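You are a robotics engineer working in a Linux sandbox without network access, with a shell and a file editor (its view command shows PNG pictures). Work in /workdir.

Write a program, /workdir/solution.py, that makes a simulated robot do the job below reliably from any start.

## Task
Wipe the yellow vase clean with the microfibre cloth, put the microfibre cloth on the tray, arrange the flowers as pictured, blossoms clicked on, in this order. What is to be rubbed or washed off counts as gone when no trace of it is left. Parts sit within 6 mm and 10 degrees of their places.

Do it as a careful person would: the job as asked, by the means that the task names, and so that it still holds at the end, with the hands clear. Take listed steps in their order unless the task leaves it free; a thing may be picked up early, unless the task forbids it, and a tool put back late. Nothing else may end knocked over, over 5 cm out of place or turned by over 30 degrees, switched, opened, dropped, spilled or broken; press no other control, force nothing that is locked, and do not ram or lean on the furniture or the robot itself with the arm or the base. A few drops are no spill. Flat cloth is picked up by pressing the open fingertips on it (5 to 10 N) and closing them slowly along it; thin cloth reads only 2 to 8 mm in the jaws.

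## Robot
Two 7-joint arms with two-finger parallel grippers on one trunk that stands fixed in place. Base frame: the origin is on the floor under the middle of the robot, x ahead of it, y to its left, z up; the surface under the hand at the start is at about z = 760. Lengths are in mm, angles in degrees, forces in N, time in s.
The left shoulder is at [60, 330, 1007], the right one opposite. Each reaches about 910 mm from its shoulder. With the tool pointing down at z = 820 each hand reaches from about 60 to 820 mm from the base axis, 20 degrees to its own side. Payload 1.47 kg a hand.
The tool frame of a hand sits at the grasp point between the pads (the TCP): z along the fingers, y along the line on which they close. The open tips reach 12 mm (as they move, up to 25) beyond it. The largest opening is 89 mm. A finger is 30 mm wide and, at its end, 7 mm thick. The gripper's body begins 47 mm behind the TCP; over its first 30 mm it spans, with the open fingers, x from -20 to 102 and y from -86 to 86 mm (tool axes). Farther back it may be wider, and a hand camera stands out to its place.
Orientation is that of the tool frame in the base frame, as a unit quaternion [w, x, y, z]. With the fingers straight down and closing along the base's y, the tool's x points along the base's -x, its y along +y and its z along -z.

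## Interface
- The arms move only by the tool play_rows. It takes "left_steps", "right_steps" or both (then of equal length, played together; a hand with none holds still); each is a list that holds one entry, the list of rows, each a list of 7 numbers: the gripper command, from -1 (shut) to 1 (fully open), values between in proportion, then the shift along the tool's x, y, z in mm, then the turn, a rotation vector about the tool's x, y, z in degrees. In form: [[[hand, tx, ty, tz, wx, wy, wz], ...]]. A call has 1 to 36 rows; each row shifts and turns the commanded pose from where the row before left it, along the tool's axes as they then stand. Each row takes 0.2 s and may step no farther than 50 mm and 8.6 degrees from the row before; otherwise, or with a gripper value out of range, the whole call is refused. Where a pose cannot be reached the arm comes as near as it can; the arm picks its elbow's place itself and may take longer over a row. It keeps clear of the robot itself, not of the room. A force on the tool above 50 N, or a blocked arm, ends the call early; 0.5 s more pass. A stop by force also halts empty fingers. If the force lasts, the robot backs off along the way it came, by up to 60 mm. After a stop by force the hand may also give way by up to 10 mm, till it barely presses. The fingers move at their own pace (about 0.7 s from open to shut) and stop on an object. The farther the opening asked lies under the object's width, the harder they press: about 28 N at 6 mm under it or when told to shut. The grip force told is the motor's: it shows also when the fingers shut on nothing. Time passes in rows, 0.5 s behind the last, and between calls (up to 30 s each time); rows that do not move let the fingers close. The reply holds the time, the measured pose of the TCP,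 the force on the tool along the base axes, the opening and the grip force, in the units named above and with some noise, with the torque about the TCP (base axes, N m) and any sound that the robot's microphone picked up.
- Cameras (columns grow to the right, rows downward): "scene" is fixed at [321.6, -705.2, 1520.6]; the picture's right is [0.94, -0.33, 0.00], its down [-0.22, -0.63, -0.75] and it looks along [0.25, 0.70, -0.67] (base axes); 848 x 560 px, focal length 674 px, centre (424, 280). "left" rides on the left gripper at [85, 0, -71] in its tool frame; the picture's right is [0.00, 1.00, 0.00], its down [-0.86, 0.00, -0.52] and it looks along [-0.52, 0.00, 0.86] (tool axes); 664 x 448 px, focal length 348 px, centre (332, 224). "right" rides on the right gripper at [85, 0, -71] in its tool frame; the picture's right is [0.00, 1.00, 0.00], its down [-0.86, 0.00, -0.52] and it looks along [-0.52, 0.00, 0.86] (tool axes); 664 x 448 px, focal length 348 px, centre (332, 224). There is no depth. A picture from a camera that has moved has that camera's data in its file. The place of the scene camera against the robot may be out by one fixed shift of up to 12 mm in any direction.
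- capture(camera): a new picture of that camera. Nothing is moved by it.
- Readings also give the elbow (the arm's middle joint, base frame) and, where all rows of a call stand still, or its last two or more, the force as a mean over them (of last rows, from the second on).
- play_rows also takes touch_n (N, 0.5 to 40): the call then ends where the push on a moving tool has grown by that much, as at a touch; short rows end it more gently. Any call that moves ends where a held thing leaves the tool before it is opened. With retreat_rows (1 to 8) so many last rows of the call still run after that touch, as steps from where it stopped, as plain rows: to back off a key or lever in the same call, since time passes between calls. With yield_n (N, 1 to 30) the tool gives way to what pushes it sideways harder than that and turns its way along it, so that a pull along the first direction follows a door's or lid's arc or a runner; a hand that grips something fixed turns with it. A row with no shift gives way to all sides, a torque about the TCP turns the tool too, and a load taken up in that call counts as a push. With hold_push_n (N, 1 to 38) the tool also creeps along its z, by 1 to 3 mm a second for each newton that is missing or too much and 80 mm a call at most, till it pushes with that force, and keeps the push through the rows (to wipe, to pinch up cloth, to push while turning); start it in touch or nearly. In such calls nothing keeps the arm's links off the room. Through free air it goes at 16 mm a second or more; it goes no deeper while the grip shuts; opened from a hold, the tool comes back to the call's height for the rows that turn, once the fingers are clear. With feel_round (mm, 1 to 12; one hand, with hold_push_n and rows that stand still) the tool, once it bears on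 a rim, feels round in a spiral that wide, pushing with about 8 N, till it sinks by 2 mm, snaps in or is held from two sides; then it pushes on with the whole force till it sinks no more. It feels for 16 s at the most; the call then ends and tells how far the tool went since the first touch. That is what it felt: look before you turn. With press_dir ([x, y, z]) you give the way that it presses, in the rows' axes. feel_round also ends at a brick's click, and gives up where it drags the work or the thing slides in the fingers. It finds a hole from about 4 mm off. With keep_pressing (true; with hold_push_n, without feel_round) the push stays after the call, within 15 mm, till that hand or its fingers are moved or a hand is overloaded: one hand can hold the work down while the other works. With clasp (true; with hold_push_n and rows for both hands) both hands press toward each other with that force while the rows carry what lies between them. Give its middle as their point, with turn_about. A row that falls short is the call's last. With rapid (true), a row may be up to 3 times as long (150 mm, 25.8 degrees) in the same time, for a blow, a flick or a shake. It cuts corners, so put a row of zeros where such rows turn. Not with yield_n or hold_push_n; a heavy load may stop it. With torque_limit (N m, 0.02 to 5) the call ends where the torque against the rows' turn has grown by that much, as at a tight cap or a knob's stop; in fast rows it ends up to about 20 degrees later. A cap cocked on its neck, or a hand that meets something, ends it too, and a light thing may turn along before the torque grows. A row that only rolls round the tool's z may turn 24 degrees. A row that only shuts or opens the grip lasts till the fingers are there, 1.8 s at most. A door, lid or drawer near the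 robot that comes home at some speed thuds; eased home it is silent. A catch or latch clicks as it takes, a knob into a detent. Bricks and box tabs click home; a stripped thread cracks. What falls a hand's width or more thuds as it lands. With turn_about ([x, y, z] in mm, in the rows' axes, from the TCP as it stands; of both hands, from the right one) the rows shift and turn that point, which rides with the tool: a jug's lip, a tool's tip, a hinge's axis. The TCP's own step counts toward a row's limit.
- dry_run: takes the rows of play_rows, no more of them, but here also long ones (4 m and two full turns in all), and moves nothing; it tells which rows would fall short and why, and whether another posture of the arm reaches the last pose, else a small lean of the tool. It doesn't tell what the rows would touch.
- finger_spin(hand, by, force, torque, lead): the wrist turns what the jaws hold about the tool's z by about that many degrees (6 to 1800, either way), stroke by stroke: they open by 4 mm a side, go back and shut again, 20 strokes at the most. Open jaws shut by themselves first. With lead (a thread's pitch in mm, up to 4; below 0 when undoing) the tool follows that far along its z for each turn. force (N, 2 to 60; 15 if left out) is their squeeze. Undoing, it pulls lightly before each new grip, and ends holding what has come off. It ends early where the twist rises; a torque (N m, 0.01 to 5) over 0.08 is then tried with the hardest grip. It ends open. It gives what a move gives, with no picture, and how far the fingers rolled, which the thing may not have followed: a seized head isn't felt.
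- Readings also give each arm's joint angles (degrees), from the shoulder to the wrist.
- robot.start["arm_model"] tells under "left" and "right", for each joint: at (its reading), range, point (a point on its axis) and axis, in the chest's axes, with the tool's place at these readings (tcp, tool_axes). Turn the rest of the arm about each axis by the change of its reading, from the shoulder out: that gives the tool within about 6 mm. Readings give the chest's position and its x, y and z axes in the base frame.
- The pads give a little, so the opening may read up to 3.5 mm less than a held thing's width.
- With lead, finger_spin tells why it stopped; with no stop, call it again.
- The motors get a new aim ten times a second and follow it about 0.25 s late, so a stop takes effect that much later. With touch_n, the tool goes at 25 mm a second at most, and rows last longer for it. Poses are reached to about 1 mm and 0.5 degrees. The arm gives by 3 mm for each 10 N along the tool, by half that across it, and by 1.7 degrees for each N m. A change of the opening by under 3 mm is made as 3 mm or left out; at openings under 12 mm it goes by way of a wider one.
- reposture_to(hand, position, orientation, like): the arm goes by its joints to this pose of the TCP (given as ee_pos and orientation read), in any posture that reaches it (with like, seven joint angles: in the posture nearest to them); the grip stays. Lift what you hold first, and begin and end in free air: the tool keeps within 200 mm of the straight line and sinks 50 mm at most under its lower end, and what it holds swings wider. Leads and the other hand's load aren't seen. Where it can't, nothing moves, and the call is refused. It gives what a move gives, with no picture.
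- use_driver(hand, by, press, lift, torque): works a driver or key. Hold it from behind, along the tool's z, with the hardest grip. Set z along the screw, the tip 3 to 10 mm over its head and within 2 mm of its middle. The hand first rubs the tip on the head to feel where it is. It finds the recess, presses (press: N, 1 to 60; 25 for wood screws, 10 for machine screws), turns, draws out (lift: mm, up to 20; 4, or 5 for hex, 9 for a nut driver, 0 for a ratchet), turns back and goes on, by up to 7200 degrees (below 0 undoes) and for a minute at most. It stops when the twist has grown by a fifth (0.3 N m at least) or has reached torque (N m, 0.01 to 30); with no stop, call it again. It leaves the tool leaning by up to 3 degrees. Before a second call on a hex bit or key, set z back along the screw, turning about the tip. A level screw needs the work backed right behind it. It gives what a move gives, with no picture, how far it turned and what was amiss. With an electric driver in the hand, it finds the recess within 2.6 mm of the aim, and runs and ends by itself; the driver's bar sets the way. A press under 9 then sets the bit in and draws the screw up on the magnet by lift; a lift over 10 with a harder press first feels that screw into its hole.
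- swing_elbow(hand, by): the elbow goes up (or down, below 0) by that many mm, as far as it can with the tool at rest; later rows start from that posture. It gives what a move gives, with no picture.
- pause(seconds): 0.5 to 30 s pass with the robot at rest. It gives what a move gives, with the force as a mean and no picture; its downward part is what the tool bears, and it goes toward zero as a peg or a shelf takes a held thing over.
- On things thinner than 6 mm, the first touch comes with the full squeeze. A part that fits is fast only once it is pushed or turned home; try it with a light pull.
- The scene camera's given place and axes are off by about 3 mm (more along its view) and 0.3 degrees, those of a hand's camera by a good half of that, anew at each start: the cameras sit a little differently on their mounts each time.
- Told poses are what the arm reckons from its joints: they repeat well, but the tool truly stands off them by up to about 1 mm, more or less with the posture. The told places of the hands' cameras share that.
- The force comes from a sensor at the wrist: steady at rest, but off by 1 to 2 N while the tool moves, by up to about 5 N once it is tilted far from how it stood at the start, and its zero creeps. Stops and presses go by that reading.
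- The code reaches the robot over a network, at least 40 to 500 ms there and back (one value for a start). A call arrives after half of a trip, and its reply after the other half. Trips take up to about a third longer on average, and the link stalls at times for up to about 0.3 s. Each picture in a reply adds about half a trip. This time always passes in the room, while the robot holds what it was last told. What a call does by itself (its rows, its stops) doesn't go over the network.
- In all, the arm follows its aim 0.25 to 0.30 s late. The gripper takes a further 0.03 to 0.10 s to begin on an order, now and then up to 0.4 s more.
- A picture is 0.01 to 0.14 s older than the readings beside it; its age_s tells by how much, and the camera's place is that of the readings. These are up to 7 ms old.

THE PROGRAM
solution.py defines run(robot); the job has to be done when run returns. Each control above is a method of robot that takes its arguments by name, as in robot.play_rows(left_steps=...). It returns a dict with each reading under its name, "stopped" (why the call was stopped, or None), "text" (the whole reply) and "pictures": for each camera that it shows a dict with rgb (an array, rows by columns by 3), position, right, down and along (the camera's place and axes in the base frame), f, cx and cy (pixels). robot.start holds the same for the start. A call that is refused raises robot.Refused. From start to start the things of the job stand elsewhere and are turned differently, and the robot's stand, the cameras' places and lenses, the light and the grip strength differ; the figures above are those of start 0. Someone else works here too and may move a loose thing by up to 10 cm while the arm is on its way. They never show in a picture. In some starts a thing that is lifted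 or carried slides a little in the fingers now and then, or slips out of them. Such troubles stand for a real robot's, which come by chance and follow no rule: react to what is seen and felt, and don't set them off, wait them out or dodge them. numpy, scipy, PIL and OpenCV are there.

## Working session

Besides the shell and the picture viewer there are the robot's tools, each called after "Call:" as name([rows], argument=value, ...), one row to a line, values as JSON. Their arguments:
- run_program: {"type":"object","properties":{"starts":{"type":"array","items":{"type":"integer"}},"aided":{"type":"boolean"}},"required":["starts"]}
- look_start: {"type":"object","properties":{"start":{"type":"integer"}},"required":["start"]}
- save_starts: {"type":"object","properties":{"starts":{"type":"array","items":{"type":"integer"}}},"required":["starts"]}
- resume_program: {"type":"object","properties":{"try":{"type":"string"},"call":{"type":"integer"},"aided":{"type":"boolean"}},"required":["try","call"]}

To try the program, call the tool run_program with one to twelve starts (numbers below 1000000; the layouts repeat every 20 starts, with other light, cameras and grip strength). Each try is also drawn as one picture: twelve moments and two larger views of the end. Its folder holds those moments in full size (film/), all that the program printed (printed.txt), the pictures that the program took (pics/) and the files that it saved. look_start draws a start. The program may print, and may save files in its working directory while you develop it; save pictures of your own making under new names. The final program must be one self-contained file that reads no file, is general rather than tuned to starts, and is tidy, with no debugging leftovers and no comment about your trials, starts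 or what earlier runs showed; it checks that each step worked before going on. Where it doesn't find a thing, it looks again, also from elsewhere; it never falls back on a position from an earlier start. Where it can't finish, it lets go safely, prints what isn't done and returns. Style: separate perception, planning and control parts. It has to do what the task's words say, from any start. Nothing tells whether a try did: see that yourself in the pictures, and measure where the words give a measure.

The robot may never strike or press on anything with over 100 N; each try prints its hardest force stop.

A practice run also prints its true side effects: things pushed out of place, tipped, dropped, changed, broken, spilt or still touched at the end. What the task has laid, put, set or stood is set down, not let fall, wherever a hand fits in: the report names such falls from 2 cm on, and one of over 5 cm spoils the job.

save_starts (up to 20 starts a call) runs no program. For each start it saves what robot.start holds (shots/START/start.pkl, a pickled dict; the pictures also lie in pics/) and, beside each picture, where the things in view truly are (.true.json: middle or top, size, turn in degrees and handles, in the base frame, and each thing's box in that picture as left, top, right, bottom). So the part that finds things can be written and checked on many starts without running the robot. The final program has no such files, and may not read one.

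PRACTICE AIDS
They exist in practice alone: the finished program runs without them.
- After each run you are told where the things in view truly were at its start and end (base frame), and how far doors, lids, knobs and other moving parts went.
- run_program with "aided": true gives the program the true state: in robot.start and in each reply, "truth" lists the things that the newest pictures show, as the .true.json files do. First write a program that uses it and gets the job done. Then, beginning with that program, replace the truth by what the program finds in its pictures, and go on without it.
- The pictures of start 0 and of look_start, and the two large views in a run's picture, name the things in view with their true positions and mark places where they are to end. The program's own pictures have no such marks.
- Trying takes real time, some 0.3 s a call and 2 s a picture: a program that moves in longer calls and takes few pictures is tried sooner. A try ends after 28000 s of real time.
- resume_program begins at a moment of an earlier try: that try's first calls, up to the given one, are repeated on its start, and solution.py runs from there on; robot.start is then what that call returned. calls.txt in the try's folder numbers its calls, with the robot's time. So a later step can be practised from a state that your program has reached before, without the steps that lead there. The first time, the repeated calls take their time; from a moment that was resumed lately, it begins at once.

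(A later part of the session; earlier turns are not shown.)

```bash
cd /workdir; cat src/e_scene.py
```

```text
# =============================================================================
# Planning: the scene
# =============================================================================
def box(place, centre, half):
    return place @ pose(centre), np.array(half, float)


def ground_obstacles(ground):
    """The stand, the tray with the bottle, the unseen corner behind it, the leaflet and the cabinet at the left."""
    rods = [(carry(ground.stand, top * (1, 1, 0)), carry(ground.stand, top - drop * Z), radius)
            for tops, drop, radius in ((STAND_SOCKETS, 7, 11.0), (STAND_PEGS, 2, 4.0)) for top in tops]
    foot = origin(ground.bottle)
    rods += [(foot + 30 * Z, foot + 120 * Z, BOTTLE_RADIUS + 4),
             (foot + 160 * Z, foot + (BOTTLE_HEIGHT - 40) * Z, 55.0)]
    length, width, _ = TRAY_SIZE / 2
    slope = LEAFLET_FACE[2] - LEAFLET_FACE[1]
    face = ground.leaflet @ frame(LEAFLET_FACE.mean(0), slope, X)
    boxes = [box(ground.stand, (0, 0, 0), STAND_SIZE * (0.5, 0.5, 1) + (2, 2, 0)),
             box(ground.tray, (0, 0, 0), (length, width, TRAY_SIZE[2])),
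             box(ground.tray, (2 - length, 0, 0), (5, width + 2, TRAY_RIM)),
             box(ground.tray, (0, width - 2, 0), (length, 5, TRAY_RIM)),
             box(ground.tray, (length + 200, 0, 0), (205, 700, 450)),
             box(ground.tray, (length, width + 210, 0), (length - 20, 200, 450)),
             box(face, (5, 0, 0), (12, LEAFLET_FACE[1, 1] + 6, norm(slope) / 2 + 4)),
             box(ground.leaflet, (68, 0, 0), (32, LEAFLET_FACE[1, 1] + 6, LEAFLET_FACE[2, 2] + 4)),
             box(ground.table, (560, TABLE_WIDTH + 400, 0), (400, 400, 1500))]
    return Obstacles(rods, boxes)


def vase_obstacles(vase):
    foot = origin(vase)
    rim = foot + ring(31, VASE_HEIGHTS[-1] - 6, 8)
    return Obstacles([(foot + 40 * Z, foot + 52 * Z, 53.0), (foot + 60 * Z, foot + 105 * Z, 38.0)]
                     + [(a, b, 7.0) for a, b in zip(rim, np.roll(rim, 1, 0))])


def part_obstacles(parts, shrink=0.0):
    return Obstacles([(a, b, radius - shrink) for part in parts for a, b, radius in part.rods()], floor=0.0)


# Till the table is seen, the arms keep high over it and away from its left end.
UNSEEN_TABLE = Obstacles(boxes=[box(pose(), (700, 0, TABLE_Z), (480, 900, 270)),
                                box(pose(), (730, 1000, TABLE_Z), (400, 400, 1500))])


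@dataclass
class Scene:
    """Where things are, as far as is known."""
    ground: Ground
    vase: np.ndarray
    cloth: np.ndarray = None
    loose: list = field(default_factory=list)
    holder: np.ndarray = None                     # its pose, once it sits in the vase
    sprigs: dict = field(default_factory=dict)    # tube -> pose in the holder's frame, turned as its blossom is
    blossoms: set = field(default_factory=set)    # the tubes whose sprigs bear one
    misses: list = field(default_factory=list)    # tool poses of grasps that failed

    def put_holder(self, place):
        """Note that the holder sits in the vase at that place."""
        self.holder = frame(origin(place), Z, axis_of(place, 0))
        self.vase = pose(origin(place) * (1, 1, 0) + TABLE_Z * Z)

    def sprig(self, tube):
        return Part("sprig", self.holder @ self.sprigs[tube])

    def blossom(self, tube):
        return Part(blossom_colour(tube), self.sprig(tube).place @ pose(BUD_TOP * Z))

    def flowers(self):
        return [self.sprig(tube) for tube in self.sprigs] + [self.blossom(tube) for tube in self.blossoms]

    def mounted(self):
        return [] if self.holder is None else [Part("holder", self.holder), *self.flowers()]

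    def steps_left(self):
        """Kinds and tubes of the parts still to be mounted, in the leaflet's order; the far left first."""
        tubes = list(range(len(HOLDER_MOUTHS)))
        if self.holder is not None:
            tubes[1:] = sorted(tubes[1:], key=lambda tube: -axis_of(self.holder @ HOLDER_MOUTHS[tube]) @ (1, 2, 0))
        return ([("holder", None)] * (self.holder is None)
                + [("sprig", tube) for tube in tubes if tube not in self.sprigs]
                + [(blossom_colour(tube), tube) for tube in tubes if tube not in self.blossoms])

    def seats(self, kind, tube):
        """The poses in which a part is mounted, one for each way that it may be turned."""
        if kind == "holder":
            return pose(origin(self.vase) + HOLDER_SEAT * Z) @ turn(Z, HOLDER_YAW + np.arange(4) * 90.0)
        rolls = turn(Z, np.arange(0, 360, 15))
        if kind == "sprig":
            return self.holder @ HOLDER_MOUTHS[tube] @ pose(-SPRIG_SINKS * Z) @ rolls
        return self.sprig(tube).place @ pose(BUD_TOP * Z) @ rolls

    def fixed(self):
        """All obstacles but the loose parts and the cloth."""
        return ground_obstacles(self.ground) + vase_obstacles(self.vase) + part_obstacles(self.mounted())

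    def soft(self):
        """The loose parts and the cloth as obstacles."""
        half = (CLOTH_RADIUS, CLOTH_RADIUS, CLOTH_HEIGHT)
        cloth = [] if self.cloth is None else [box(pose(), self.cloth, half)]
        return part_obstacles(self.loose) + Obstacles(boxes=cloth, floor=0.0)

    def obstacles(self):
        return self.fixed() + self.soft()

    def spots_for(self, kind, step, around=None, radius=150.0):
        """Points on the surfaces where a loose part of that kind may be."""
        if kind == "sprig":  # its leaves may stand out over an edge or a socket
            return self.ground.open_spots(step, around, radius, -25.0)
        points = self.ground.open_spots(step, around, radius, 8.0)
        return points[self.fixed().distance(points + 14 * Z) > 1]

    def covers(self, kind):
        """Convex pieces over what might be mistaken for a loose part of that kind."""
        pieces = [carry(self.ground.leaflet, LEAFLET_FACE), *part_pieces(self.mounted())]
        pieces += [carry(self.vase, piece) for piece in VASE_LOOK.pieces]
        if self.cloth is not None and kind not in BLOSSOM_LOOKS:
            heap = np.vstack([ring(1.8 * CLOTH_RADIUS, 10), ring(1.3 * CLOTH_RADIUS, CLOTH_HEIGHT)])
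            pieces.append(self.cloth + heap)
        return pieces


def blossom_colour(tube):
    return "pink" if tube else "white"


# =============================================================================
# Planning: grasps
# =============================================================================
@dataclass(frozen=True)
class Grip:
    """A way to hold a thing."""
    name: str
    use: str         # what the hand can do with the thing then: "mount", "pass", "rest" or only "shove" it
    opening: float   # with which the fingers come and go
    widths: tuple    # between which the shut fingers read if they hold it
    heights: tuple   # of the gripped spot on the thing's axis, the best first
    depths: tuple    # of the fingertips beyond that spot, the best first
    slack: tuple     # how far it may sit off in the fingers: across, between them, along its axis, and turns
    cost: float = 0.0
    graze: float = 0.0  # how much deeper the fingertips go, unless they meet the ground

    def reach(self):
        return finger_reach(np.mean(self.widths))

    def holds(self, azimuths, leans):
        """Tool poses that come down on the thing's axis, leaning with the camera on the lower side."""
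        tools = pose(self.heights[0] * Z) @ turn(Z, azimuths) @ turn(Y, leans) @ turn(X, 180)
        return backed(tools, self.reach() - self.depths[0] + np.abs(leans) / 12 * (self.name == "bud"))


BY_TUBE = Grip("tube", "mount", 36, (9, 17), (50,), (9,), (2.5, 1.5, 1.5, 1, 4, 5))
BY_PETALS = Grip("petals", "mount", 50, (22, 39), (PETAL_HEIGHT,), (11,), (2.5, 1.5, 1.0, 3, 5, 8))
BY_BUD = Grip("bud", "mount", 30, (7.5, 14), (107,), (5,), (1.8, 1, 1.2, 1.2, 5, 0))
BY_STEM = Grip("stem", "pass", 22, (2, 8), (26, 18, 33, 10), (8, 6, 4.5, 3, 1.5), (2.5, 1.5, 3, 1.5, 6, 0), 1.5, 1.5)
STEM_GRIPS = (BY_STEM, replace(BY_STEM, opening=14, cost=2.5),
              replace(BY_STEM, opening=16, depths=(0.3,), cost=3.5, graze=5.0))
BY_LEAVES = Grip("leaves", "pass", 52, (3, 42), (70,), (12, 9, 6), (4, 4, 4, 10, 10, 0), 3.5)
BY_HEAD = Grip("head", "rest", 20, (4, 14), (114, 118), (8, 6, 4), (3, 2, 3, 3, 10, 0), 6.0)
BY_SIDES = Grip("sides", "rest", 50, (20, 39), (22, 16), (11, 8), (3, 3, 3, 8, 8, 10), 4.0)
BY_FOOT = Grip("foot", "rest", 30, (8, 16), (-4,), (9,), (3, 2, 3, 4, 8, 10), 7.0)
BY_FOLD = Grip("fold", "rest", 60, (2.5, 35), (), (), ())
BY_TIPS = Grip("tips", "shove", 0, (), (), (), ())
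BLOSSOM_GRIPS = (BY_PETALS, BY_SIDES, replace(BY_SIDES, opening=43, cost=5.5), BY_FOOT)
# The grips for each kind of part: first the one from its top, then ever less handy ones from any side.
GRIPS = {"holder": (BY_TUBE,), "pink": BLOSSOM_GRIPS, "white": BLOSSOM_GRIPS,
         "sprig": (BY_BUD, *STEM_GRIPS, BY_LEAVES, BY_HEAD)}
LEAN_COSTS = {"tube": {-20: 0.6, -10: 0.2, 0: 0.0, 10: 0.15, 20: 0.5},
              "petals": {0: 0.1, 10: 0.0, 20: 0.2, 30: 0.7, 40: 1.5},
              "bud": {0: 0.0, 10: 0.3, 20: 0.9},
              "foot": {120: 0.3, 130: 0.0, 140: 0.6, 215: 1.0}}
HOVER = 60.0        # the hand waits so far behind a grasp
RISES = {"holder": 70.0, "sprig": 75.0, "pink": 32.0, "white": 32.0}  # a held part waits so far over its seat
SHOVE = 40.0        # a part is pushed so far at a time
DETOUR_COST = 4.5   # of setting a part down and taking it anew
PARKS = {"left": (170, 580, 1150), "right": (170, -580, 1150)}


@dataclass
class Held:
    """A thing in a hand, with its pose in the tool frame, and how often it has missed its seat."""
    part: Part
    grip: Grip
    misses: int = 0

    def hand(self):
        return np.vstack([hand_balls(np.mean(self.grip.widths)), self.part.balls()])

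    def leaving(self):
        """Balls that fill the hand as it lets go and draws back."""
        hand = hand_balls(self.grip.opening)
        return np.vstack([hand, *(hand[2 * FINGER_BALLS:] - (0, 0, back, 0) for back in (HOVER / 2, HOVER))])

    def hand_up(self):
        """The turn about the part's axis that brings the hand to the part's x side."""
        return turn(Z, -azimuth_of((0.3, 0, -1) @ self.part.place[:3, :3]))


@dataclass
class Plan:
    """A tool pose, the joint angles from which the hand comes to it, and what that costs."""
    side: str
    tool: np.ndarray
    joints: np.ndarray
    cost: float
    grip: Grip = None
    part: Part = None
    way: np.ndarray = None  # along which the part is to be shoved


def fingers_gap(obstacles, hand, tools):
    fingers = hand[:2 * FINGER_BALLS]
    return obstacles.clearance(carry(tools, fingers[:, :3]), fingers[:, 3])


def cheapest(plans):
    return min((plan for plan in plans if plan), key=lambda plan: plan.cost, default=None)


def axial_grasps(part, grip):
    """Tool poses that take the part from one of its ends, with their leans and costs."""
    azimuths, leans = grid(np.arange(45, 360, 90) if grip is BY_TUBE else np.arange(0, 360, 18),
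                           list(LEAN_COSTS[grip.name]))
    costs = np.array([LEAN_COSTS[grip.name][lean] for lean in leans])
    if grip is BY_PETALS:  # three petals on the pads hold better than two
        costs += 0.8 * (azimuths % 36 == 0)
    return part.place @ grip.holds(azimuths, leans), leans, costs


def side_grasps(part, grip, risk):
    """Tool poses that take the part from above as it lies, the best for each direction, and their costs with risk."""
    axis, sprig = axis_of(part.place), part.kind == "sprig"
    azimuths, leans, spins = grid(np.arange(0, 360, 30), np.arange(0, 76, 15) if sprig else (0, 20, 40, 60),
                                  np.arange(0, 360, 180 if sprig else 30))
    fingers = -heading(azimuths, 90 - leans)
    ways = frame(np.zeros(3), fingers, axis if sprig else heading(azimuth_of(axis))) @ turn(Z, spins)
    costs = leans / 90 + (np.abs(fingers @ axis) / 2 if sprig else 0.5 * np.sin(np.radians(spins)) ** 2)
    kept = ((leans > 0) | (azimuths == 0)) & ((np.abs(fingers @ axis) < 0.52) | (not sprig))
    shifts = [(0, 0)] + [(7, 0), (-7, 0), (0, 2), (0, -2)] * (not sprig)
    spot, depth, shift = np.array(grid(*(range(len(v)) for v in (grip.heights, grip.depths, shifts))), int)
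    offsets = np.column_stack([np.array(shifts)[shift], np.array(grip.depths)[depth] - grip.reach()])
    tools = pose(carry(part.place, along(*grip.heights))[spot]) @ ways[kept, None] @ pose(offsets)
    extra = risk(tools) + 0.06 * spot ** 2 + 0.08 * depth ** 2 + 0.4 * (shift > 0)
    if not sprig:  # a blossom can only be stood up if no part of the hand is then under its foot
        hand = hand_balls(grip.opening)
        extra += 3 * ((carry(inverse(part.place) @ tools, hand[:, :3])[..., 2] - hand[:, 3]).min(-1) < 2.5)
    best = (np.arange(len(tools)), extra.argmin(1))
    return tools[best], costs[kept] + extra[best]


def parked(kinematics, side):
    """Joint angles at which the arm is out of the way."""
    return kinematics.solve(frame(PARKS[side], -Z, np.subtract(PARKS[side], kinematics.points[0]))[None])[0][0]


def opposite(side):
    return SIDES[1 - SIDES.index(side)]


class Planner:
    """Chooses hands, grasps and postures in the scene; joints holds each arm's present angles."""

    def __init__(self, scene, kinematics, joints):
        self.scene, self.kinematics, self.joints = scene, kinematics, joints
        self.parks = {side: arm.obstacles(parked(arm, side), hand_balls(FULL_OPENING), 15)
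                      for side, arm in kinematics.items()}

    def rate(self, side, hand, obstacles, stages, least_gap, costs):
        """Joint angles at the first stage and full costs of the candidates that pass through the stages."""
        joints, full = np.zeros((len(costs), 7)), np.full(len(costs), np.inf)
        worth = np.flatnonzero(np.isfinite(costs))
        reach = Reach(self.kinematics[side], hand, obstacles)
        joints[worth], strain = reach.rate([stage[worth] for stage in stages], least_gap)
        worth, strain = worth[np.isfinite(strain)], strain[np.isfinite(strain)]
        if len(worth):
            room = replace(reach, obstacles=obstacles + self.parks[opposite(side)]).gap(joints[worth])
            full[worth] = (costs[worth] + strain + norm(joints[worth] - self.joints[side]) / 400
                           + np.where(room < least_gap, np.inf, np.clip(1 - room / 20, 0, 1) ** 2))
        return joints, full

    def choose(self, side, hand, obstacles, stages, least_gap, costs):
        """The plan for the cheapest candidate's last stage, or None."""
        joints, costs = self.rate(side, hand, obstacles, stages, least_gap, costs)
        if not np.isfinite(costs).any():
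            return None
        best = costs.argmin()
        return Plan(side, stages[-1][best], joints[best], costs[best])

    @staticmethod
    def tightness(hand, obstacles, tools, wanted=10.0):
        """A cost for coming near the rods among the obstacles."""
        gaps = Obstacles(obstacles.rods, floor=0.0).clearance(carry(tools, hand[:, :3]), hand[:, 3])
< truncated lines 293-366 >
...d, obstacles, stages, 1.2, costs + extra)
            yield plan and replace(plan, grip=grip, part=part)

    def _shoves(self, part, tube):
        scene, hand, balls = self.scene, hand_balls(0), part.balls()
        others = [other for other in scene.loose if other is not part]
        obstacles, thickest = scene.fixed() + part_obstacles(others), balls[balls[:, 3] > 5]
        spot = thickest[thickest[:, 3] > thickest[0, 3] - 1, :3].mean(0) * (1, 1, 0)
        azimuths, leans, spins, heights = grid(np.arange(0, 360, 30), (0, 25, 45, 65), (0, 90, 180, 270), (5, 10, 15))
        for way in SHOVE * heading(np.arange(0, 360, 30)):
            path = balls[:, :3] + np.multiply.outer((0.1, 0.4, 0.7, 1), way)[:, None] + 3 * Z
            if obstacles.clearance(path, balls[:, 3]).min() < -2 or scene.ground.inside(path).min() < 60:
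                continue
            behind = (dot(spot - thickest[:, :3], unit(way)) + thickest[:, 3]).max()
            tips = spot - (behind + 12) * unit(way) + np.outer(scene.ground.height(spot) + heights, Z)
            tools = backed(frame(tips, -heading(azimuths, 90 - leans), way) @ turn(Z, spins), finger_reach(0))
            free = np.min([fingers_gap(part_obstacles([part]), hand, backed(tools, back)) for back in (0, 20)], 0) > 1
            costs = np.where(free, leans / 60 + heights / 15 + np.abs(axis_of(tools, 0) @ unit(way)), np.inf)
            costs += sum(2 * (norm(origin(tools) - origin(miss)) < 12) for miss in scene.misses)
            stages = [backed(tools, HOVER), tools, shifted(tools, way), backed(shifted(tools, way), HOVER), tools]
            plan = cheapest(self.choose(side, hand, obstacles, stages, 1.5, costs) for side in SIDES)
            if plan:
                moved = Part(part.kind, shifted(part.place, way))
                then = Planner(replace(scene, loose=[*others, moved]), self.kinematics, self.joints)
                after = then.pick([moved], tube)
                cost = after.cost if after else 20 - min(norm((spot + way - origin(scene.vase))[:2]), 150) / 15
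                yield replace(plan, cost=plan.cost + cost, grip=BY_TIPS, part=part, way=way)

    def rest(self, side, held):
        """Where to set down what the hand holds, so that either hand can take it from there."""
        obstacles, ground, kind = self.scene.obstacles(), self.scene.ground, held.part.kind
        points = ground.open_spots(40, None, 0.0, 65.0)
        points = points[(points[:, 2] == TABLE_Z) & (ground.height(points, 40) == TABLE_Z)]
        room = Obstacles(obstacles.rods, obstacles.boxes, 0.0).distance(points + 15 * Z)
        costs = np.clip(1 - room / 75, 0, None) * 4 + np.where(room < 28, np.inf, 0)
        for kinematics in self.kinematics.values():
            tools = frame(points + 40 * Z, -Z, points - kinematics.points[0])
            joints, reached = kinematics.solve(tools)
            costs += np.where(reached, kinematics.strain(joints), 3)
        best = np.argsort(costs)[:16]
        ways, extra = self._rests(held, points[best])
        places = turned(points[best], ways)
        tools, balls = places @ inverse(held.part.place), Part(kind, pose()).balls()
        centres = carry(places, balls[:, :3])
        room = np.minimum(Obstacles(obstacles.rods, obstacles.boxes, 0.0).clearance(centres, balls[:, 3]),
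                          ground.inside(centres).min(1) - 35)
        hand = hand_balls(held.grip.opening)
        lifts = np.clip(1.5 - Obstacles().clearance(carry(tools, hand[:, :3]), hand[:, 3]), 0, 12)  # off the table
        tools = shifted(tools, np.outer(lifts, Z))
        costs = (costs[best, None] + extra).ravel() + np.where(room < 8, np.inf, lifts / 2)
        return self.choose(side, hand, obstacles, [shifted(tools, HOVER * Z), backed(tools, 40), tools], 1.0, costs)

    def _rests(self, held, points):
        """The ways in which the held part can be set on the table, and what each of them costs at the points."""
        if held.part.kind == "sprig":
            azimuths, elevations = grid(np.arange(0, 360, 30), (10, 22, 36))
            ways = frame(3 * Z - 55 * heading(azimuths), heading(azimuths, elevations), Z)
            return ways @ held.hand_up(), elevations / 12
        upright = turn(Z, np.arange(0, 360, 20))
        if held.grip.use == "mount":
            return upright, np.zeros(len(upright))
        # A blossom that cannot be stood up is laid so that a hand can come at it from the side of its petals.
        azimuths, elevations, rolls = grid(np.arange(0, 360, 30), (LYING, 5, -10), np.arange(-40, 41, 20))
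        tools = shifted(turned(points, tipped(azimuths)) @ BY_SIDES.holds(180, LYING - 70), 8 * Z)
        onward = np.min([self.rate(side, hand_balls(BY_SIDES.opening), self.scene.obstacles(),
                                   [backed(tools, HOVER), tools], 1.0, np.zeros(len(tools)))[1] for side in SIDES], 0)
        costs = 4 + np.abs(rolls) / 40 + (LYING - elevations) / 20 + np.minimum(onward, 5).reshape(len(points), -1)
        lying = pose(3 * Z) @ tipped(azimuths, elevations) @ turn(Z, rolls) @ held.hand_up()
        return np.vstack([upright, lying]), np.pad(costs, ((0, 0), (len(upright), 0)))

    def show(self, side, held, tube):
        """How the hand shows the sprig to the other one, which is to take its bud and plant it; or None."""
        other, obstacles = opposite(side), self.scene.obstacles()
        lean_costs = self.lean_costs(other, "sprig", tube)
        if np.isinf(min(lean_costs.values())):
            return None
        toward = np.sign(self.kinematics[other].points[0, 1])
        x, y, z, azimuths, elevations = grid(np.arange(280, 600, 70), np.arange(-280, 281, 80), (860, 930, 1010),
                                             toward * np.array([60, 90, 120]), (30, 55))
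        places = (frame(np.stack([x, y, z], 1), heading(azimuths, elevations), Z)
                  @ held.hand_up() @ pose(-PART_MIDDLES["sprig"] * Z))
        peril = self.scene.ground.peril(carry(places, along(0, SPRIG_LENGTH))).max(1)
        tools = places @ inverse(held.part.place)
        joints, costs = self.rate(side, held.hand(), obstacles, [tools, backed(tools, HOVER)], 25,
                                  np.where(peril < 1.5, 2 * peril + (z - 860) / 200, np.inf))
        found = []
        for i in np.argsort(costs)[:min(40, np.isfinite(costs).sum())]:
            taking = self.take(other, places[i], self.kinematics[side].obstacles(joints[i], held.leaving()), lean_costs)
            if taking:
                found.append(Plan(side, tools[i], joints[i], costs[i] + taking.cost))
            if len(found) == 8:
                break
        return cheapest(found)

    def take(self, side, sprig, giver, lean_costs):
        """How the hand takes the bud of a sprig that is shown to it, beside the giver's arm."""
        azimuths, leans = grid(np.arange(0, 360, 30), list(lean_costs))
        hand, obstacles = hand_balls(BY_BUD.opening), self.scene.obstacles()
        tools = sprig @ BY_BUD.holds(azimuths, leans)
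        stages = [backed(tools, HOVER), backed(tools, 30), tools]
        room = Reach(self.kinematics[side], hand, obstacles).hand_gap(stages[0])
        costs = (np.array([lean_costs[lean] + LEAN_COSTS["bud"][lean] for lean in leans])
                 + np.clip(3 - room / 15, 0, 3) + self.tightness(hand, obstacles, tools, 50))
        return self.choose(side, hand, obstacles + giver, stages, 12, costs)

    def nudge(self, side, tube):
        """How the shut fingertips press on a mounted blossom."""
        top, hand = self.scene.blossom(tube).place @ pose(PETAL_TOP * Z), hand_balls(0)
        tools = backed(top @ turn(Z, np.arange(0, 360, 15)) @ turn(X, 180), finger_reach(0))
        return self.choose(side, hand, self.scene.obstacles(), [backed(tools, 40), backed(tools, 6)], 2.0,
                           np.zeros(len(tools)))

    def view(self, side, hand, target, azimuth, elevation, distance):
        """How the hand's camera gets to see the target from about that direction and distance."""
        turns, tilts, steps, rolls = grid((0, -15, 15, -35, 35), (0, 15), (0, 60), np.arange(0, 360, 30))
        out = heading(azimuth + turns, np.minimum(elevation + tilts, 90))
        cameras = frame(target + (distance + steps)[:, None] * out, -out, heading(azimuth + 90)) @ turn(Z, rolls)
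        tools = cameras @ inverse(CAMERA_IN_TOOL)
        costs = (np.abs(turns) + tilts) / 30 + steps / 100 + angle_between(axis_of(tools), -Z) / 60
        return self.choose(side, hand, self.scene.obstacles(), [tools], 25, costs)

    def flank(self, side, hand, sprig, elevations, others, tried):
        """How the hand's camera gets to see the top of a sprig past the fingers, and not from a pose that was tried."""
        around = np.arange(0, 360, 30)
        azimuths, elevations, distances, rolls = grid(around, elevations, (185, 235), around)
        target, out = carry(sprig, BUD_TOP * Z), heading(azimuths, elevations) @ sprig[:3, :3].T
        tools = frame(target + distances[:, None] * out, -out) @ turn(Z, rolls) @ turn(X, -10) @ inverse(CAMERA_IN_TOOL)
        obstacles = self.scene.obstacles() + others
        before = obstacles.distance(target + np.multiply.outer(np.arange(35, 180, 12), out)).min(0)
        greens, depths = self.scene.soft() + part_obstacles(self.scene.mounted()), np.arange(35, 700, 14)
        behind = (greens.distance(target - np.multiply.outer(depths, out)) / (15 + depths[:, None] / 5)).min(0)
        costs = (4 * np.clip(1 - before / 20, 0, 2) + 1.5 * np.clip(1 - behind, 0, 2) + elevations / 60
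                 + distances / 150 + angle_between(axis_of(tools), -Z) / 90)
        for tool in tried:
            costs += 10 * (angle_between(out, carry(tool, origin(CAMERA_IN_TOOL)) - target) < 35)
        return self.choose(side, hand, obstacles, [tools], 30, costs)

    def cloth(self, side, points):
        """How to pinch the cloth at, or lay it on, the first of the points that is in reach."""
        azimuths, leans, order = grid(np.arange(0, 360, 15), (0, -8, 8, -16, 16), range(len(points)))
        tips = points[order.astype(int)] + 14 * Z
        tools = backed(pose(tips) @ turn(Z, azimuths) @ turn(Y, leans) @ turn(X, 180), finger_reach(BY_FOLD.opening))
        hand, obstacles = hand_balls(BY_FOLD.opening), self.scene.fixed() + part_obstacles(self.scene.loose)
        costs = np.abs(leans) / 10 + order / 2 + self.tightness(hand, obstacles, tools, 35)
        return self.choose(side, hand, obstacles, [shifted(tools, height * Z) for height in (130, 60, 0)], 4, costs)

    def rim(self, side, turning=0.0, others=Obstacles()):
        """How the hand takes the vase by its rim, to hold it or to turn it by so much."""
        azimuths, leans = grid(np.arange(0, 360, 15), (0, -12, 12, -24, 24))
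        top, hand = pose(origin(self.scene.vase) + (VASE_HEIGHTS[-1] - 1) * Z), hand_balls(FULL_OPENING)
        tools = [top @ turn(Z, azimuths + swing) @ turn(Y, leans) @ turn(X, 180)
                 for swing in np.linspace(0, turning, int(abs(turning) / 20) + 2)]
        obstacles = ground_obstacles(self.scene.ground) + part_obstacles(self.scene.loose) + others
        costs = np.abs(leans) / 20 + 2 * self.tightness(hand, others, tools[0], 50)
        return self.choose(side, hand, obstacles, [backed(tools[0], HOVER), *tools, *tools[-2::-1]], 15, costs)

    def wipe(self, mark):
        """The plan for the hand that holds the vase, that for the one that wipes, and its strokes."""
        foot, found, hand = origin(self.scene.vase), [], hand_balls(12)
        clear = ground_obstacles(self.scene.ground) + part_obstacles(self.scene.loose)
        for side in SIDES:
            if not self.cloth(side, self.scene.cloth[None]):
                continue
            toward = np.sign(self.kinematics[side].points[0, 1])
            facings, tilts, ways = grid([mark.azimuth, *toward * np.arange(60, 151, 10)], (26, 38), (1, -1))
            wipe = Wipe(foot, mark, facings, tilts, ways)
            stages = [wipe.ready(), *(wipe.tool(turn, height, 15) for turn, height in wipe.corners())]
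            pad = carry(wipe.tool(0, mark.height, 20), finger_reach(12) * Z) * (1, 1, 0) + (TABLE_Z + 30) * Z
            costs = (np.abs(wrap(facings - 100 * toward)) / 50 + (facings != mark.azimuth) + (tilts - 26) / 30
                     + np.clip(1 - part_obstacles(self.scene.loose).distance(pad) / 70, 0, 1)
                     + self.tightness(hand, clear, stages[1], 25))
            joints, costs = self.rate(side, hand, clear, stages, 5, costs)
            for i in np.argsort(costs)[:min(6, np.isfinite(costs).sum())]:
                postures = self.kinematics[side].follow(np.tile(joints[i], (3, 1)), np.array(stages)[(0, 4, 5), i], 10)
                hold = self.rim(opposite(side), 0.0, self.kinematics[side].obstacles(postures[0], hand))
                if hold:
                    found.append((costs[i] + hold.cost / 2, hold, Plan(side, stages[0][i], joints[i], costs[i]),
                                  Wipe(foot, mark, facings[i], tilts[i], ways[i])))
        if not found:
            raise Trouble("the mark cannot be reached")
        return min(found, key=lambda entry: entry[0])[1:]


@dataclass
class Wipe:
    """Tool poses for wiping a mark on a vase that is turned so that the mark faces a given way."""
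    foot: np.ndarray
    mark: Mark
    facing: float
    tilt: float  # of the fingers below the level
    way: float   # 1 or -1: the side on which the camera rides

    def tool(self, turn, height, offset):
        """The pose with the fingertips so far off the wall, at a height and so far round from the mark."""
        around, fingers = self.facing + turn, -heading(self.facing + 0.7 * turn, self.tilt)
        tips = self.foot + height * Z + vase_radius(height) * heading(around) + offset * heading(around, 15)
        return backed(frame(tips, fingers, np.cross(Z, fingers) * np.expand_dims(self.way, -1)), finger_reach(12))

    def ready(self):
        return shifted(self.tool(0, self.mark.height, 80), 30 * Z)

    def corners(self):
        low, high = self.heights()[[0, -1]]
        return [(-self.sweep(), low), (0, low), (self.sweep(), low), (self.sweep(), high), (-self.sweep(), high)]

    def sweep(self):
        return np.clip(self.mark.sweep, 12, 24)

    def heights(self):
        rise = max(self.mark.rise + 3, 18)
        return np.linspace(max(self.mark.height - rise, 45), min(self.mark.height + rise, 104), 4)

    def strokes(self, shares, offset):
        """Up and down strokes at these shares of the mark's half width."""
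        heights = [*self.heights(), *self.heights()[-2::-1]]
        return [self.tool(share * self.sweep(), height, offset) for share in shares for height in heights]


def lift_of(part):
    """The way along which a part comes free: a standing sprig is drawn out along its stem."""
    return HOVER * (axis_of(part.place) if part.is_standing_sprig() else Z)
```

```bash
cd /workdir; cat src/d_plan.py; awk '$1>700 && $1<778' runs/025_start1018/log.txt | grep -v "#" | cut -c1-200 | head -24
```

```text
# =============================================================================
# Planning: kinematics, clearance and paths
# =============================================================================
class Kinematics:
    """Forward and inverse kinematics of one arm, for many poses at once."""

    LEVER = 300.0  # weighs turns against shifts

    def __init__(self, start, side):
        model, chest = start["arm_model"][side], np.array(start["chest position"], float)
        self.rest = np.array(model["at"], float)
        self.limits = np.array(model["range"], float) + (6, -6)
        self.limits[3] = (32, 166)
        self.points = np.array(model["point"], float) + chest
        self.axes = unit(model["axis"])
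        tool_axes = Rotation.from_matrix(np.array(model["tool_axes"], float).T).as_matrix()
        self.tool = pose(np.array(model["tcp"], float) + chest, tool_axes)
        self.skew = np.array([np.cross(np.eye(3), a) for a in self.axes])

    def forward(self, joints):
        """Tool poses, and a point on each joint's axis with that axis."""
        angles = np.radians(np.atleast_2d(joints) - self.rest)[..., None, None]
        count = len(angles)
        rotation, shift = np.tile(np.eye(3), (count, 1, 1)), np.zeros((count, 3))
        points, axes = np.empty((count, 7, 3)), np.empty((count, 7, 3))
        for i, skew in enumerate(self.skew):
            points[:, i], axes[:, i] = rotation @ self.points[i] + shift, rotation @ self.axes[i]
            rotation = rotation @ (np.eye(3) + np.sin(angles[:, i]) * skew
                                   + (1 - np.cos(angles[:, i])) * (skew @ skew))
            shift = points[:, i] - rotation @ self.points[i]
        return pose(shift, rotation) @ self.tool, points, axes

    def _error(self, joints, goals):
        tool, points, axes = self.forward(joints)
        r = goals[..., :3, :3] @ tool[:, :3, :3].transpose(0, 2, 1)
        sine = (r[:, (2, 0, 1), (1, 2, 0)] - r[:, (1, 2, 0), (2, 0, 1)]) / 2
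        angle = np.arctan2(norm(sine), (np.trace(r, axis1=1, axis2=2) - 1) / 2)
        error = np.hstack([(origin(goals) - origin(tool)) / self.LEVER, unit(sine) * angle[:, None]])
        levers = np.cross(axes, origin(tool)[:, None] - points) / self.LEVER
        return error, np.concatenate([levers, axes], 2).transpose(0, 2, 1)

    def follow(self, joints, goals, rounds=5, relax=0):
        """Joint angles near the given ones that reach the goals, and whether they do.

        During the first `relax` rounds the elbow and wrist also drift to an easy posture.
        """
        joints = np.array(np.atleast_2d(joints), float)
        for i in range(rounds):
            error, jacobian = self._error(joints, goals)
            wish = np.radians(joints) * (0, 0, -0.4, 0, -0.2, 0, 0) * (i < relax)
            square = jacobian @ jacobian.transpose(0, 2, 1) + 4e-4 * np.eye(6)
            rest = error[..., None] - jacobian @ wish[..., None]
            step = np.degrees((jacobian.transpose(0, 2, 1) @ np.linalg.solve(square, rest))[..., 0] + wish)
            joints += step * np.minimum(1, 30 / np.maximum(np.abs(step).max(1), 1e-9))[:, None]
            if relax:
                joints[:, 6] = wrap(joints[:, 6])
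            joints[:, :6] = np.clip(joints[:, :6], self.limits[:6, 0], self.limits[:6, 1])
        reached = norm(self._error(joints, goals)[0]) * self.LEVER < 1.0
        return joints, reached & (np.abs(joints[:, 6]) < self.limits[6, 1])

    def solve(self, goals):
        """Elbow-up joint angles for the goals, and whether they reach them."""
        wrist = carry(goals, -250.0 * Z) - self.points[0]
        joints = np.tile([0.0, -5.0, 0.0, 110.0, 0.0, 65.0, 0.0], (len(goals), 1))
        joints[:, 0] = azimuth_of(wrist) * np.sign(self.axes[0, 2])
        tool, _, axes = self.forward(joints)
        x_now, x_goal = axis_of(tool, 0), axis_of(goals, 0)
        joints[:, 6] = np.degrees(np.arctan2(dot(np.cross(x_now, x_goal), axes[:, 6]), dot(x_now, x_goal)))
        return self.follow(joints, goals, rounds=18, relax=12)

    def strain(self, joints):
        """How awkward the postures are: 0 is easy, 1 is near some limit."""
        size = np.abs(joints)
        terms = [(size[:, 2] / 70) ** 2, (size[:, 4] / 110) ** 2, (size[:, 6] / 170) ** 8,
                 np.clip((58 - joints[:, 3]) / 24, 0, 1) ** 2, np.clip((joints[:, 3] - 150) / 16, 0, 1) ** 2,
                 np.clip(1 - size[:, 5] / 20, 0, 1) * (0.2 + size[:, 4] / 60)]
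        return np.sum(terms, axis=0)

    def balls(self, joints, hand):
        """Centres and radii of balls that fill the hand (given in the tool frame) and the arm."""
        tool, points, axes = self.forward(joints)
        shoulder, elbow, wrist = points[:, 0], points[:, 3], points[:, 4]
        forearm = axes[:, 4] * np.sign(dot(axes[:, 4], elbow - wrist))[:, None]
        links = [wrist + d * forearm for d in (0, 70, 140, 210, 280)]
        links += [elbow + share * (shoulder - elbow) for share in (0, 0.33, 0.66, 1)]
        radii = (72, 62, 62, 62, 66, 95, 85, 85, 105)
        centres = np.concatenate([carry(tool, hand[:, :3]), np.stack(links, 1)], 1)
        return centres, np.concatenate([hand[:, 3], radii])

    def obstacles(self, joints, hand, margin=0.0):
        """The arm as the other one has to keep clear of it; its own guard wants more room around the shoulder."""
        centres, radii = self.balls(joints, hand)
        balls = zip(centres.reshape(-1, 3), np.tile(radii + margin, len(centres)))
        column = (self.points[0] - 250 * Z, self.points[0] + 80 * Z, 140.0)
        return Obstacles([column, *((centre, centre, radius) for centre, radius in balls)])


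class Obstacles:
    """The table top with rods (two ends, radius) and boxes (pose, half sizes) on it."""

    def __init__(self, rods=(), boxes=(), floor=TABLE_Z):
        self.rods, self.boxes, self.floor = list(rods), list(boxes), floor

    def __add__(self, other):
        return Obstacles(self.rods + other.rods, self.boxes + other.boxes, max(self.floor, other.floor))

    def near(self, point, radius):
        """Those of the obstacles that come so near to the point."""
        rods = [(a, b, r) for a, b, r in self.rods if norm(point - (a + b) / 2) < radius + r + norm(b - a) / 2]
        boxes = [box for box in self.boxes if Obstacles(boxes=[box], floor=0.0).distance(point) < radius]
        return Obstacles(rods, boxes, self.floor)

    def distance(self, points):
        """Distance of each point from the nearest surface."""
        flat = points.reshape(-1, 3).astype(np.float32)
        least = flat[:, 2] - self.floor
        if self.rods:
            starts, ends, radii = (np.array(v, np.float32) for v in zip(*self.rods))
            spans = ends - starts
            lengths = np.maximum(dot(spans, spans), 1e-6)
            centre = flat.mean(0)
            starts = starts - centre
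            for i in range(0, len(flat), 8000):
                part = flat[i:i + 8000] - centre
                along = part @ spans.T - dot(starts, spans)
                share = np.clip(along / lengths, 0, 1)
                square = (dot(part, part)[:, None] - 2 * part @ starts.T + dot(starts, starts)
                          - share * (2 * along - share * lengths))
                gaps = np.sqrt(np.maximum(square, 0)) - radii
                least[i:i + 8000] = np.minimum(least[i:i + 8000], gaps.min(1))
        for place, half in self.boxes:
            excess = np.abs(carry(inverse(place), flat)) - half
            least = np.minimum(least, norm(np.maximum(excess, 0)) + np.minimum(excess.max(1), 0))
        return least.reshape(points.shape[:-1])

    def clearance(self, centres, radii):
        """The least gap around each set of balls."""
        return (self.distance(centres) - radii).min(-1)


@dataclass
class Reach:
    """What one arm can do among the obstacles, with the hand as it is (balls in the tool frame)."""
    kinematics: Kinematics
    hand: np.ndarray
    obstacles: Obstacles

    def hand_gap(self, tools):
        return self.obstacles.clearance(carry(tools, self.hand[:, :3]), self.hand[:, 3])

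    def gap(self, joints):
        return self.obstacles.clearance(*self.kinematics.balls(joints, self.hand))

    def rate(self, stages, least_gap, joints=None):
        """Judge candidates that pass through the stacks of tool poses in turn.

        Returns the joint angles at the first stage and the worst strain on the way,
        which is infinite where a candidate does not work.
        """
        first, strain = np.zeros((len(stages[0]), 7)), np.full(len(stages[0]), np.inf)
        alive = np.arange(len(strain))
        for stage in reversed(stages):
            if len(alive):
                alive = alive[self.hand_gap(stage[alive]) >= least_gap]
        if not len(alive):
            return first, strain
        if joints is None:
            joints, good = self.kinematics.solve(stages[0][alive])
        else:
            joints, good = self.kinematics.follow(np.tile(joints, (len(alive), 1)), stages[0][alive], 8)
        first[alive], worst = joints, self.kinematics.strain(joints)
        for stage in stages[1:]:
            before = joints
            joints, reached = self.kinematics.follow(joints, stage[alive])
            good &= reached & (np.abs(joints - before).max(1) < 35)
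            worst = np.maximum(worst, self.kinematics.strain(joints))
        if good.any():
            good[good] = np.minimum(self.gap(joints[good]), self.gap(first[alive[good]])) >= least_gap - 0.2
        strain[alive[good]] = worst[good]
        return first, strain

    def _waypoints(self, start, goal):
        """Postures above and around the two ends, and high ones between them."""
        nodes = []
        for joints in (start, goal):
            tool = self.kinematics.forward(joints)[0][0]
            inward = unit((self.kinematics.points[0] - origin(tool)) * (1, 1, 0))
            up, back, side = grid((0, 60, 130, 220, 320), (-80, 0, 80, 170), (-120, 0, 120))
            offsets = up[:, None] * Z + back[:, None] * inward + side[:, None] * np.cross(Z, inward)
            tools = np.vstack([shifted(tool, offsets), backed(tool, np.array([40.0, 90.0, 150.0]))])
            found, good = self.kinematics.follow(np.tile(joints, (len(tools), 1)), tools, 8)
            nodes += list(found[good])
        for joints in np.linspace(start, goal, 4):
            nodes += [(joints[0], shoulder, 0, elbow, 0, wrist, joints[6])
                      for shoulder, elbow, wrist in ((-30, 120, 90), (-15, 95, 100), (0, 70, 95), (-15, 110, 55))]
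        return np.array(nodes)

    def path(self, start, goal, margin, shun=None):
        """Joint angles to pass through from start to goal, keeping the margin where the ends allow; or None.

        shun tells of points how much the hand had better not stop there.
        """
        ends, weights = np.array([start, goal]), np.array([1, 1, 1, 0.8, 0.5, 0.5, 0.3])
        end_tools, end_gaps = self.kinematics.forward(ends)[0], self.gap(ends)

        def snag(a, b):
            """The posture between the two that lacks the most room, or None."""
            way = np.linspace(a, b, int(np.abs(a - b) @ weights / 2.5) + 3)
            for joints in (way[::5], way):
                away = norm(origin(self.kinematics.forward(joints)[0])[:, None] - origin(end_tools))
                need = np.minimum(margin, (end_gaps - 3 + np.maximum(0.15, 0.15 - end_gaps / 40) * away).min(1))
                lack = need - self.gap(joints)
                if lack.max() > 0:
                    return joints[lack.argmax()]
            return None

        if snag(start, goal) is None:
            return [goal]
        nodes = self._waypoints(start, goal)
        nodes = np.vstack([ends, nodes[self.gap(nodes) >= margin]])
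        spans = (nodes - nodes[:, None]) * weights
        lengths, checked = norm(spans) + 15, np.zeros(spans.shape[:2], bool)
        if shun:
            lengths += 100 * shun(origin(self.kinematics.forward(nodes)[0]))
        for _ in range(500):
            distance, before = csgraph.dijkstra(lengths, indices=0, return_predecessors=True)
            if not np.isfinite(distance[1]):
                break
            route = [1]
            while route[0]:
                route.insert(0, before[route[0]])
            for a, b in zip(route, route[1:]):
                blocked = None if checked[a, b] else snag(nodes[a], nodes[b])
                checked[a, b] = True
                if blocked is not None:  # steps that pass near the snag become dearer too
                    to_snag = ((blocked - nodes) * weights)[:, None]
                    share = np.clip(dot(to_snag, spans) / (dot(spans, spans) + 1e-9), 0, 1)
                    lengths[(norm(to_snag - share[..., None] * spans) < 10) & ~checked] += 30
                    lengths[a, b] = 0
                    break
            else:
                return list(nodes[route[1:]])
        return None


 705.1  2110   fit39 find_planted BUD_LOOK 4@126 0.74 d [0.7, 0.7, -0.9] [-2.5, -2.4, -2.6] err [ 0.2 -1.4 -2.7] tilt 22/22
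 705.1  2110 SURVEY
 737.3  2160   fit40 near Pholder 8@134 0.30 d [-3.4, -1.2, 2.2] [-3.4, -1.2, 2.2] err [-2.7 -2.2  1.4] tilt 0/0
 737.3  2161   fit41 near Pholder 8@134 0.27 d [-1.0, -0.5, 1.9] [-1.0, -0.5, 1.9] err [-2.3 -1.9  1.1] tilt 0/0
 737.3  2173   survey -> wh 0.46 wh 0.20 pi 0.55 pi 0.19
 737.3  2173 PICK white 0
 737.3  2174   pick -> r petals50 c5.7 [284, -312, 794] t30 a30
 765.1  2220   relocate -> fit42 white 0.77 [ 279. -306.  772.] err [0.8 0.8 1.1] tilt 1/0
 765.1  2221   pick -> r petals50 c5.5 [283, -311, 794] t30 a30
 774.8  2234   touch -> False 0.35 
 776.1  2237   seize -> right petals 31.6
 777.4  2239 SET_DOWN right
 777.4  2241   fit43 find_held Hwhite 1@139 0.37 d [2.5, 1.1, -2.1] [2.9, 1.5, -2.3] err [ 3.3 -1.1  1.2] tilt 2/1
 777.4  2241 PRINT Trouble: there is no room to set the white blossom down.
 777.4  2241 SET_DOWN right
 777.4  2244   fit44 find_held Hwhite 1@140 0.38 d [0.7, -0.0, -0.6] [0.5, 0.1, -0.5] err [ 3.7 -2.5  1.2] tilt 1/1
 777.4  2244 PRINT Trouble: there is no room to set the white blossom down.
 777.4  2244 SET_DOWN right
 777.4  2247   fit45 find_held Hwhite 1@141 0.39 d [0.4, -0.0, -0.5] [0.4, 0.0, -0.5] err [ 4.1 -3.   1.4] tilt 1/1
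 777.4  2248 PRINT Trouble: there is no room to set the white blossom down.
 777.4  2248 SET_DOWN right
 777.4  2250   fit46 find_held Hwhite 1@142 0.38 d [0.1, 0.0, -0.1] [0.1, -0.1, -0.1] err [ 4.2 -3.1  1.4] tilt 1/1
 777.4  2250 PRINT Trouble: there is no room to set the white blossom down.
 777.4  2250 SET_DOWN right
```

```bash
cd /workdir; sed -n 286,370p src/e_scene.py
```

```text
        best = costs.argmin()
        return Plan(side, stages[-1][best], joints[best], costs[best])

    @staticmethod
    def tightness(hand, obstacles, tools, wanted=10.0):
        """A cost for coming near the rods among the obstacles."""
        gaps = Obstacles(obstacles.rods, floor=0.0).clearance(carry(tools, hand[:, :3]), hand[:, 3])
        return 1.5 * np.clip(1 - gaps / wanted, 0, None) ** 2

    def put(self, side, held, tube):
        """How the hand mounts what it holds."""
        kind, place = held.part.kind, held.part.place
        seats = self.scene.seats(kind, tube)
        tools, way = seats @ inverse(place), axis_of(seats[0]) * RISES[kind]
        hand, obstacles = hand_balls(held.grip.opening), self.scene.obstacles()
        joint = carry(seats[0], SPRIG_SINKS * Z * (kind == "sprig"))
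        sight = np.linspace(joint, carry(shifted(tools, way / 2), origin(CAMERA_IN_TOOL)), 12)[2:]
        others = [part for part in self.scene.flowers() if norm(carry(part.place, BUD_TOP * Z) - joint) > 10]
        costs = np.clip(1 - part_obstacles(others).distance(sight).min(0) / 8, 0, 2) / 2
        costs += self.tightness(hand, part_obstacles(self.scene.flowers()), tools)
        stages = [shifted(tools, way), backed(tools, 40), shifted(tools, way / 2), tools]
        return self.choose(side, hand, obstacles, stages, 2.0, costs)

    def lean_costs(self, side, kind, tube):
        """For each lean of a grasp from the top, what it costs to mount the part with that hand."""
        grip, costs = GRIPS[kind][0], {}
        for lean in LEAN_COSTS[grip.name]:
            plan = self.put(side, Held(Part(kind, inverse(grip.holds(45.0, lean))), grip), tube)
            costs[lean] = plan.cost if plan else np.inf
        return costs

    def fetch(self, parts, tube):
        """How to take one of the parts for the tube; or to push one into the open; or to feel the way to one."""
        plain = [part for part in parts if part.score > CLEAR]
        return (self.pick(parts, tube) or cheapest(plan for part in plain for plan in self._shoves(part, tube))
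                or self.pick(parts, tube, 2.5))

    def pick(self, parts, tube, brush=0.0):
        """Which of the parts to take for the tube, with which hand and how; it may brush things by so much."""
        kind, best = parts[0].kind, None
        sequels = {side: self.lean_costs(side, kind, tube) for side in SIDES}
        for grip in GRIPS[kind]:
            if best is None or best.cost > grip.cost + 1:
                best = cheapest([best, *(plan for part in parts for plan in self._picks(part, grip, sequels, brush))])
        return best

    def _picks(self, part, grip, sequels, brush):
        others, fixed = [other for other in self.scene.loose if other is not part], self.scene.fixed()
        obstacles = fixed + part_obstacles([part]) + part_obstacles(others, shrink=3.0)
        hand, shut = (hand_balls(opening) - (0, 0, 0, brush) for opening in (grip.opening, np.mean(grip.widths)))

        def risk(tools):
            """What it costs that the fingers come near things there, or have missed there before."""
            hard = fixed.near(part.middle(), 160)
            clear = ((fingers_gap(obstacles.near(part.middle(), 160), hand, tools) > 1.2)
                     & (fingers_gap(hard, shut, tools) > 0.2))
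            posts = fingers_gap(Obstacles(hard.rods, floor=0.0), hand, tools)
            costs = np.where(clear, np.clip(1.5 - posts / 4, 0, None), np.inf)
            for miss in self.scene.misses:
                alike = (axis_of(tools) @ axis_of(miss) > 0.94) & (np.abs(axis_of(tools, 1) @ axis_of(miss, 1)) > 0.9)
                costs += alike * np.clip(3 - norm(origin(tools) - origin(miss)) / 8, 0, None)
            return costs

        if grip.name in LEAN_COSTS:
            tools, leans, costs = axial_grasps(part, grip)
            costs += risk(tools)
        else:
            tools, costs = side_grasps(part, grip, risk)
        if grip.use == "mount":
            onward = {side: np.array([sequels[side][lean] for lean in leans]) for side in SIDES}
        else:
            onward = {side: min(sequels[opposite(side)].values()) if grip.use == "pass" else 1.0 for side in SIDES}
        balls = part.balls()
        buried = part_obstacles(others).clearance(balls[:, :3] + along(12, 24)[:, None], balls[:, 3]).min() < -4
        missed = sum(norm(origin(miss) - part.middle()) < 70 for miss in self.scene.misses)
        costs = (costs + grip.cost + 1.5 * buried + missed + 4 * max(SURE - part.score, 0)
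                 + self.tightness(hand, fixed + part_obstacles(others), tools))
        stages = [backed(tools, HOVER), shifted(tools, lift_of(part)), backed(tools, 20), tools]
        for side in SIDES:
            extra = np.minimum(onward[side], np.inf if grip is BY_BUD else DETOUR_COST)
            plan = self.choose(side, hand, obstacles, stages, 1.2, costs + extra)
            yield plan and replace(plan, grip=grip, part=part)

    def _shoves(self, part, tube):
        scene, hand, balls = self.scene, hand_balls(0), part.balls()
```

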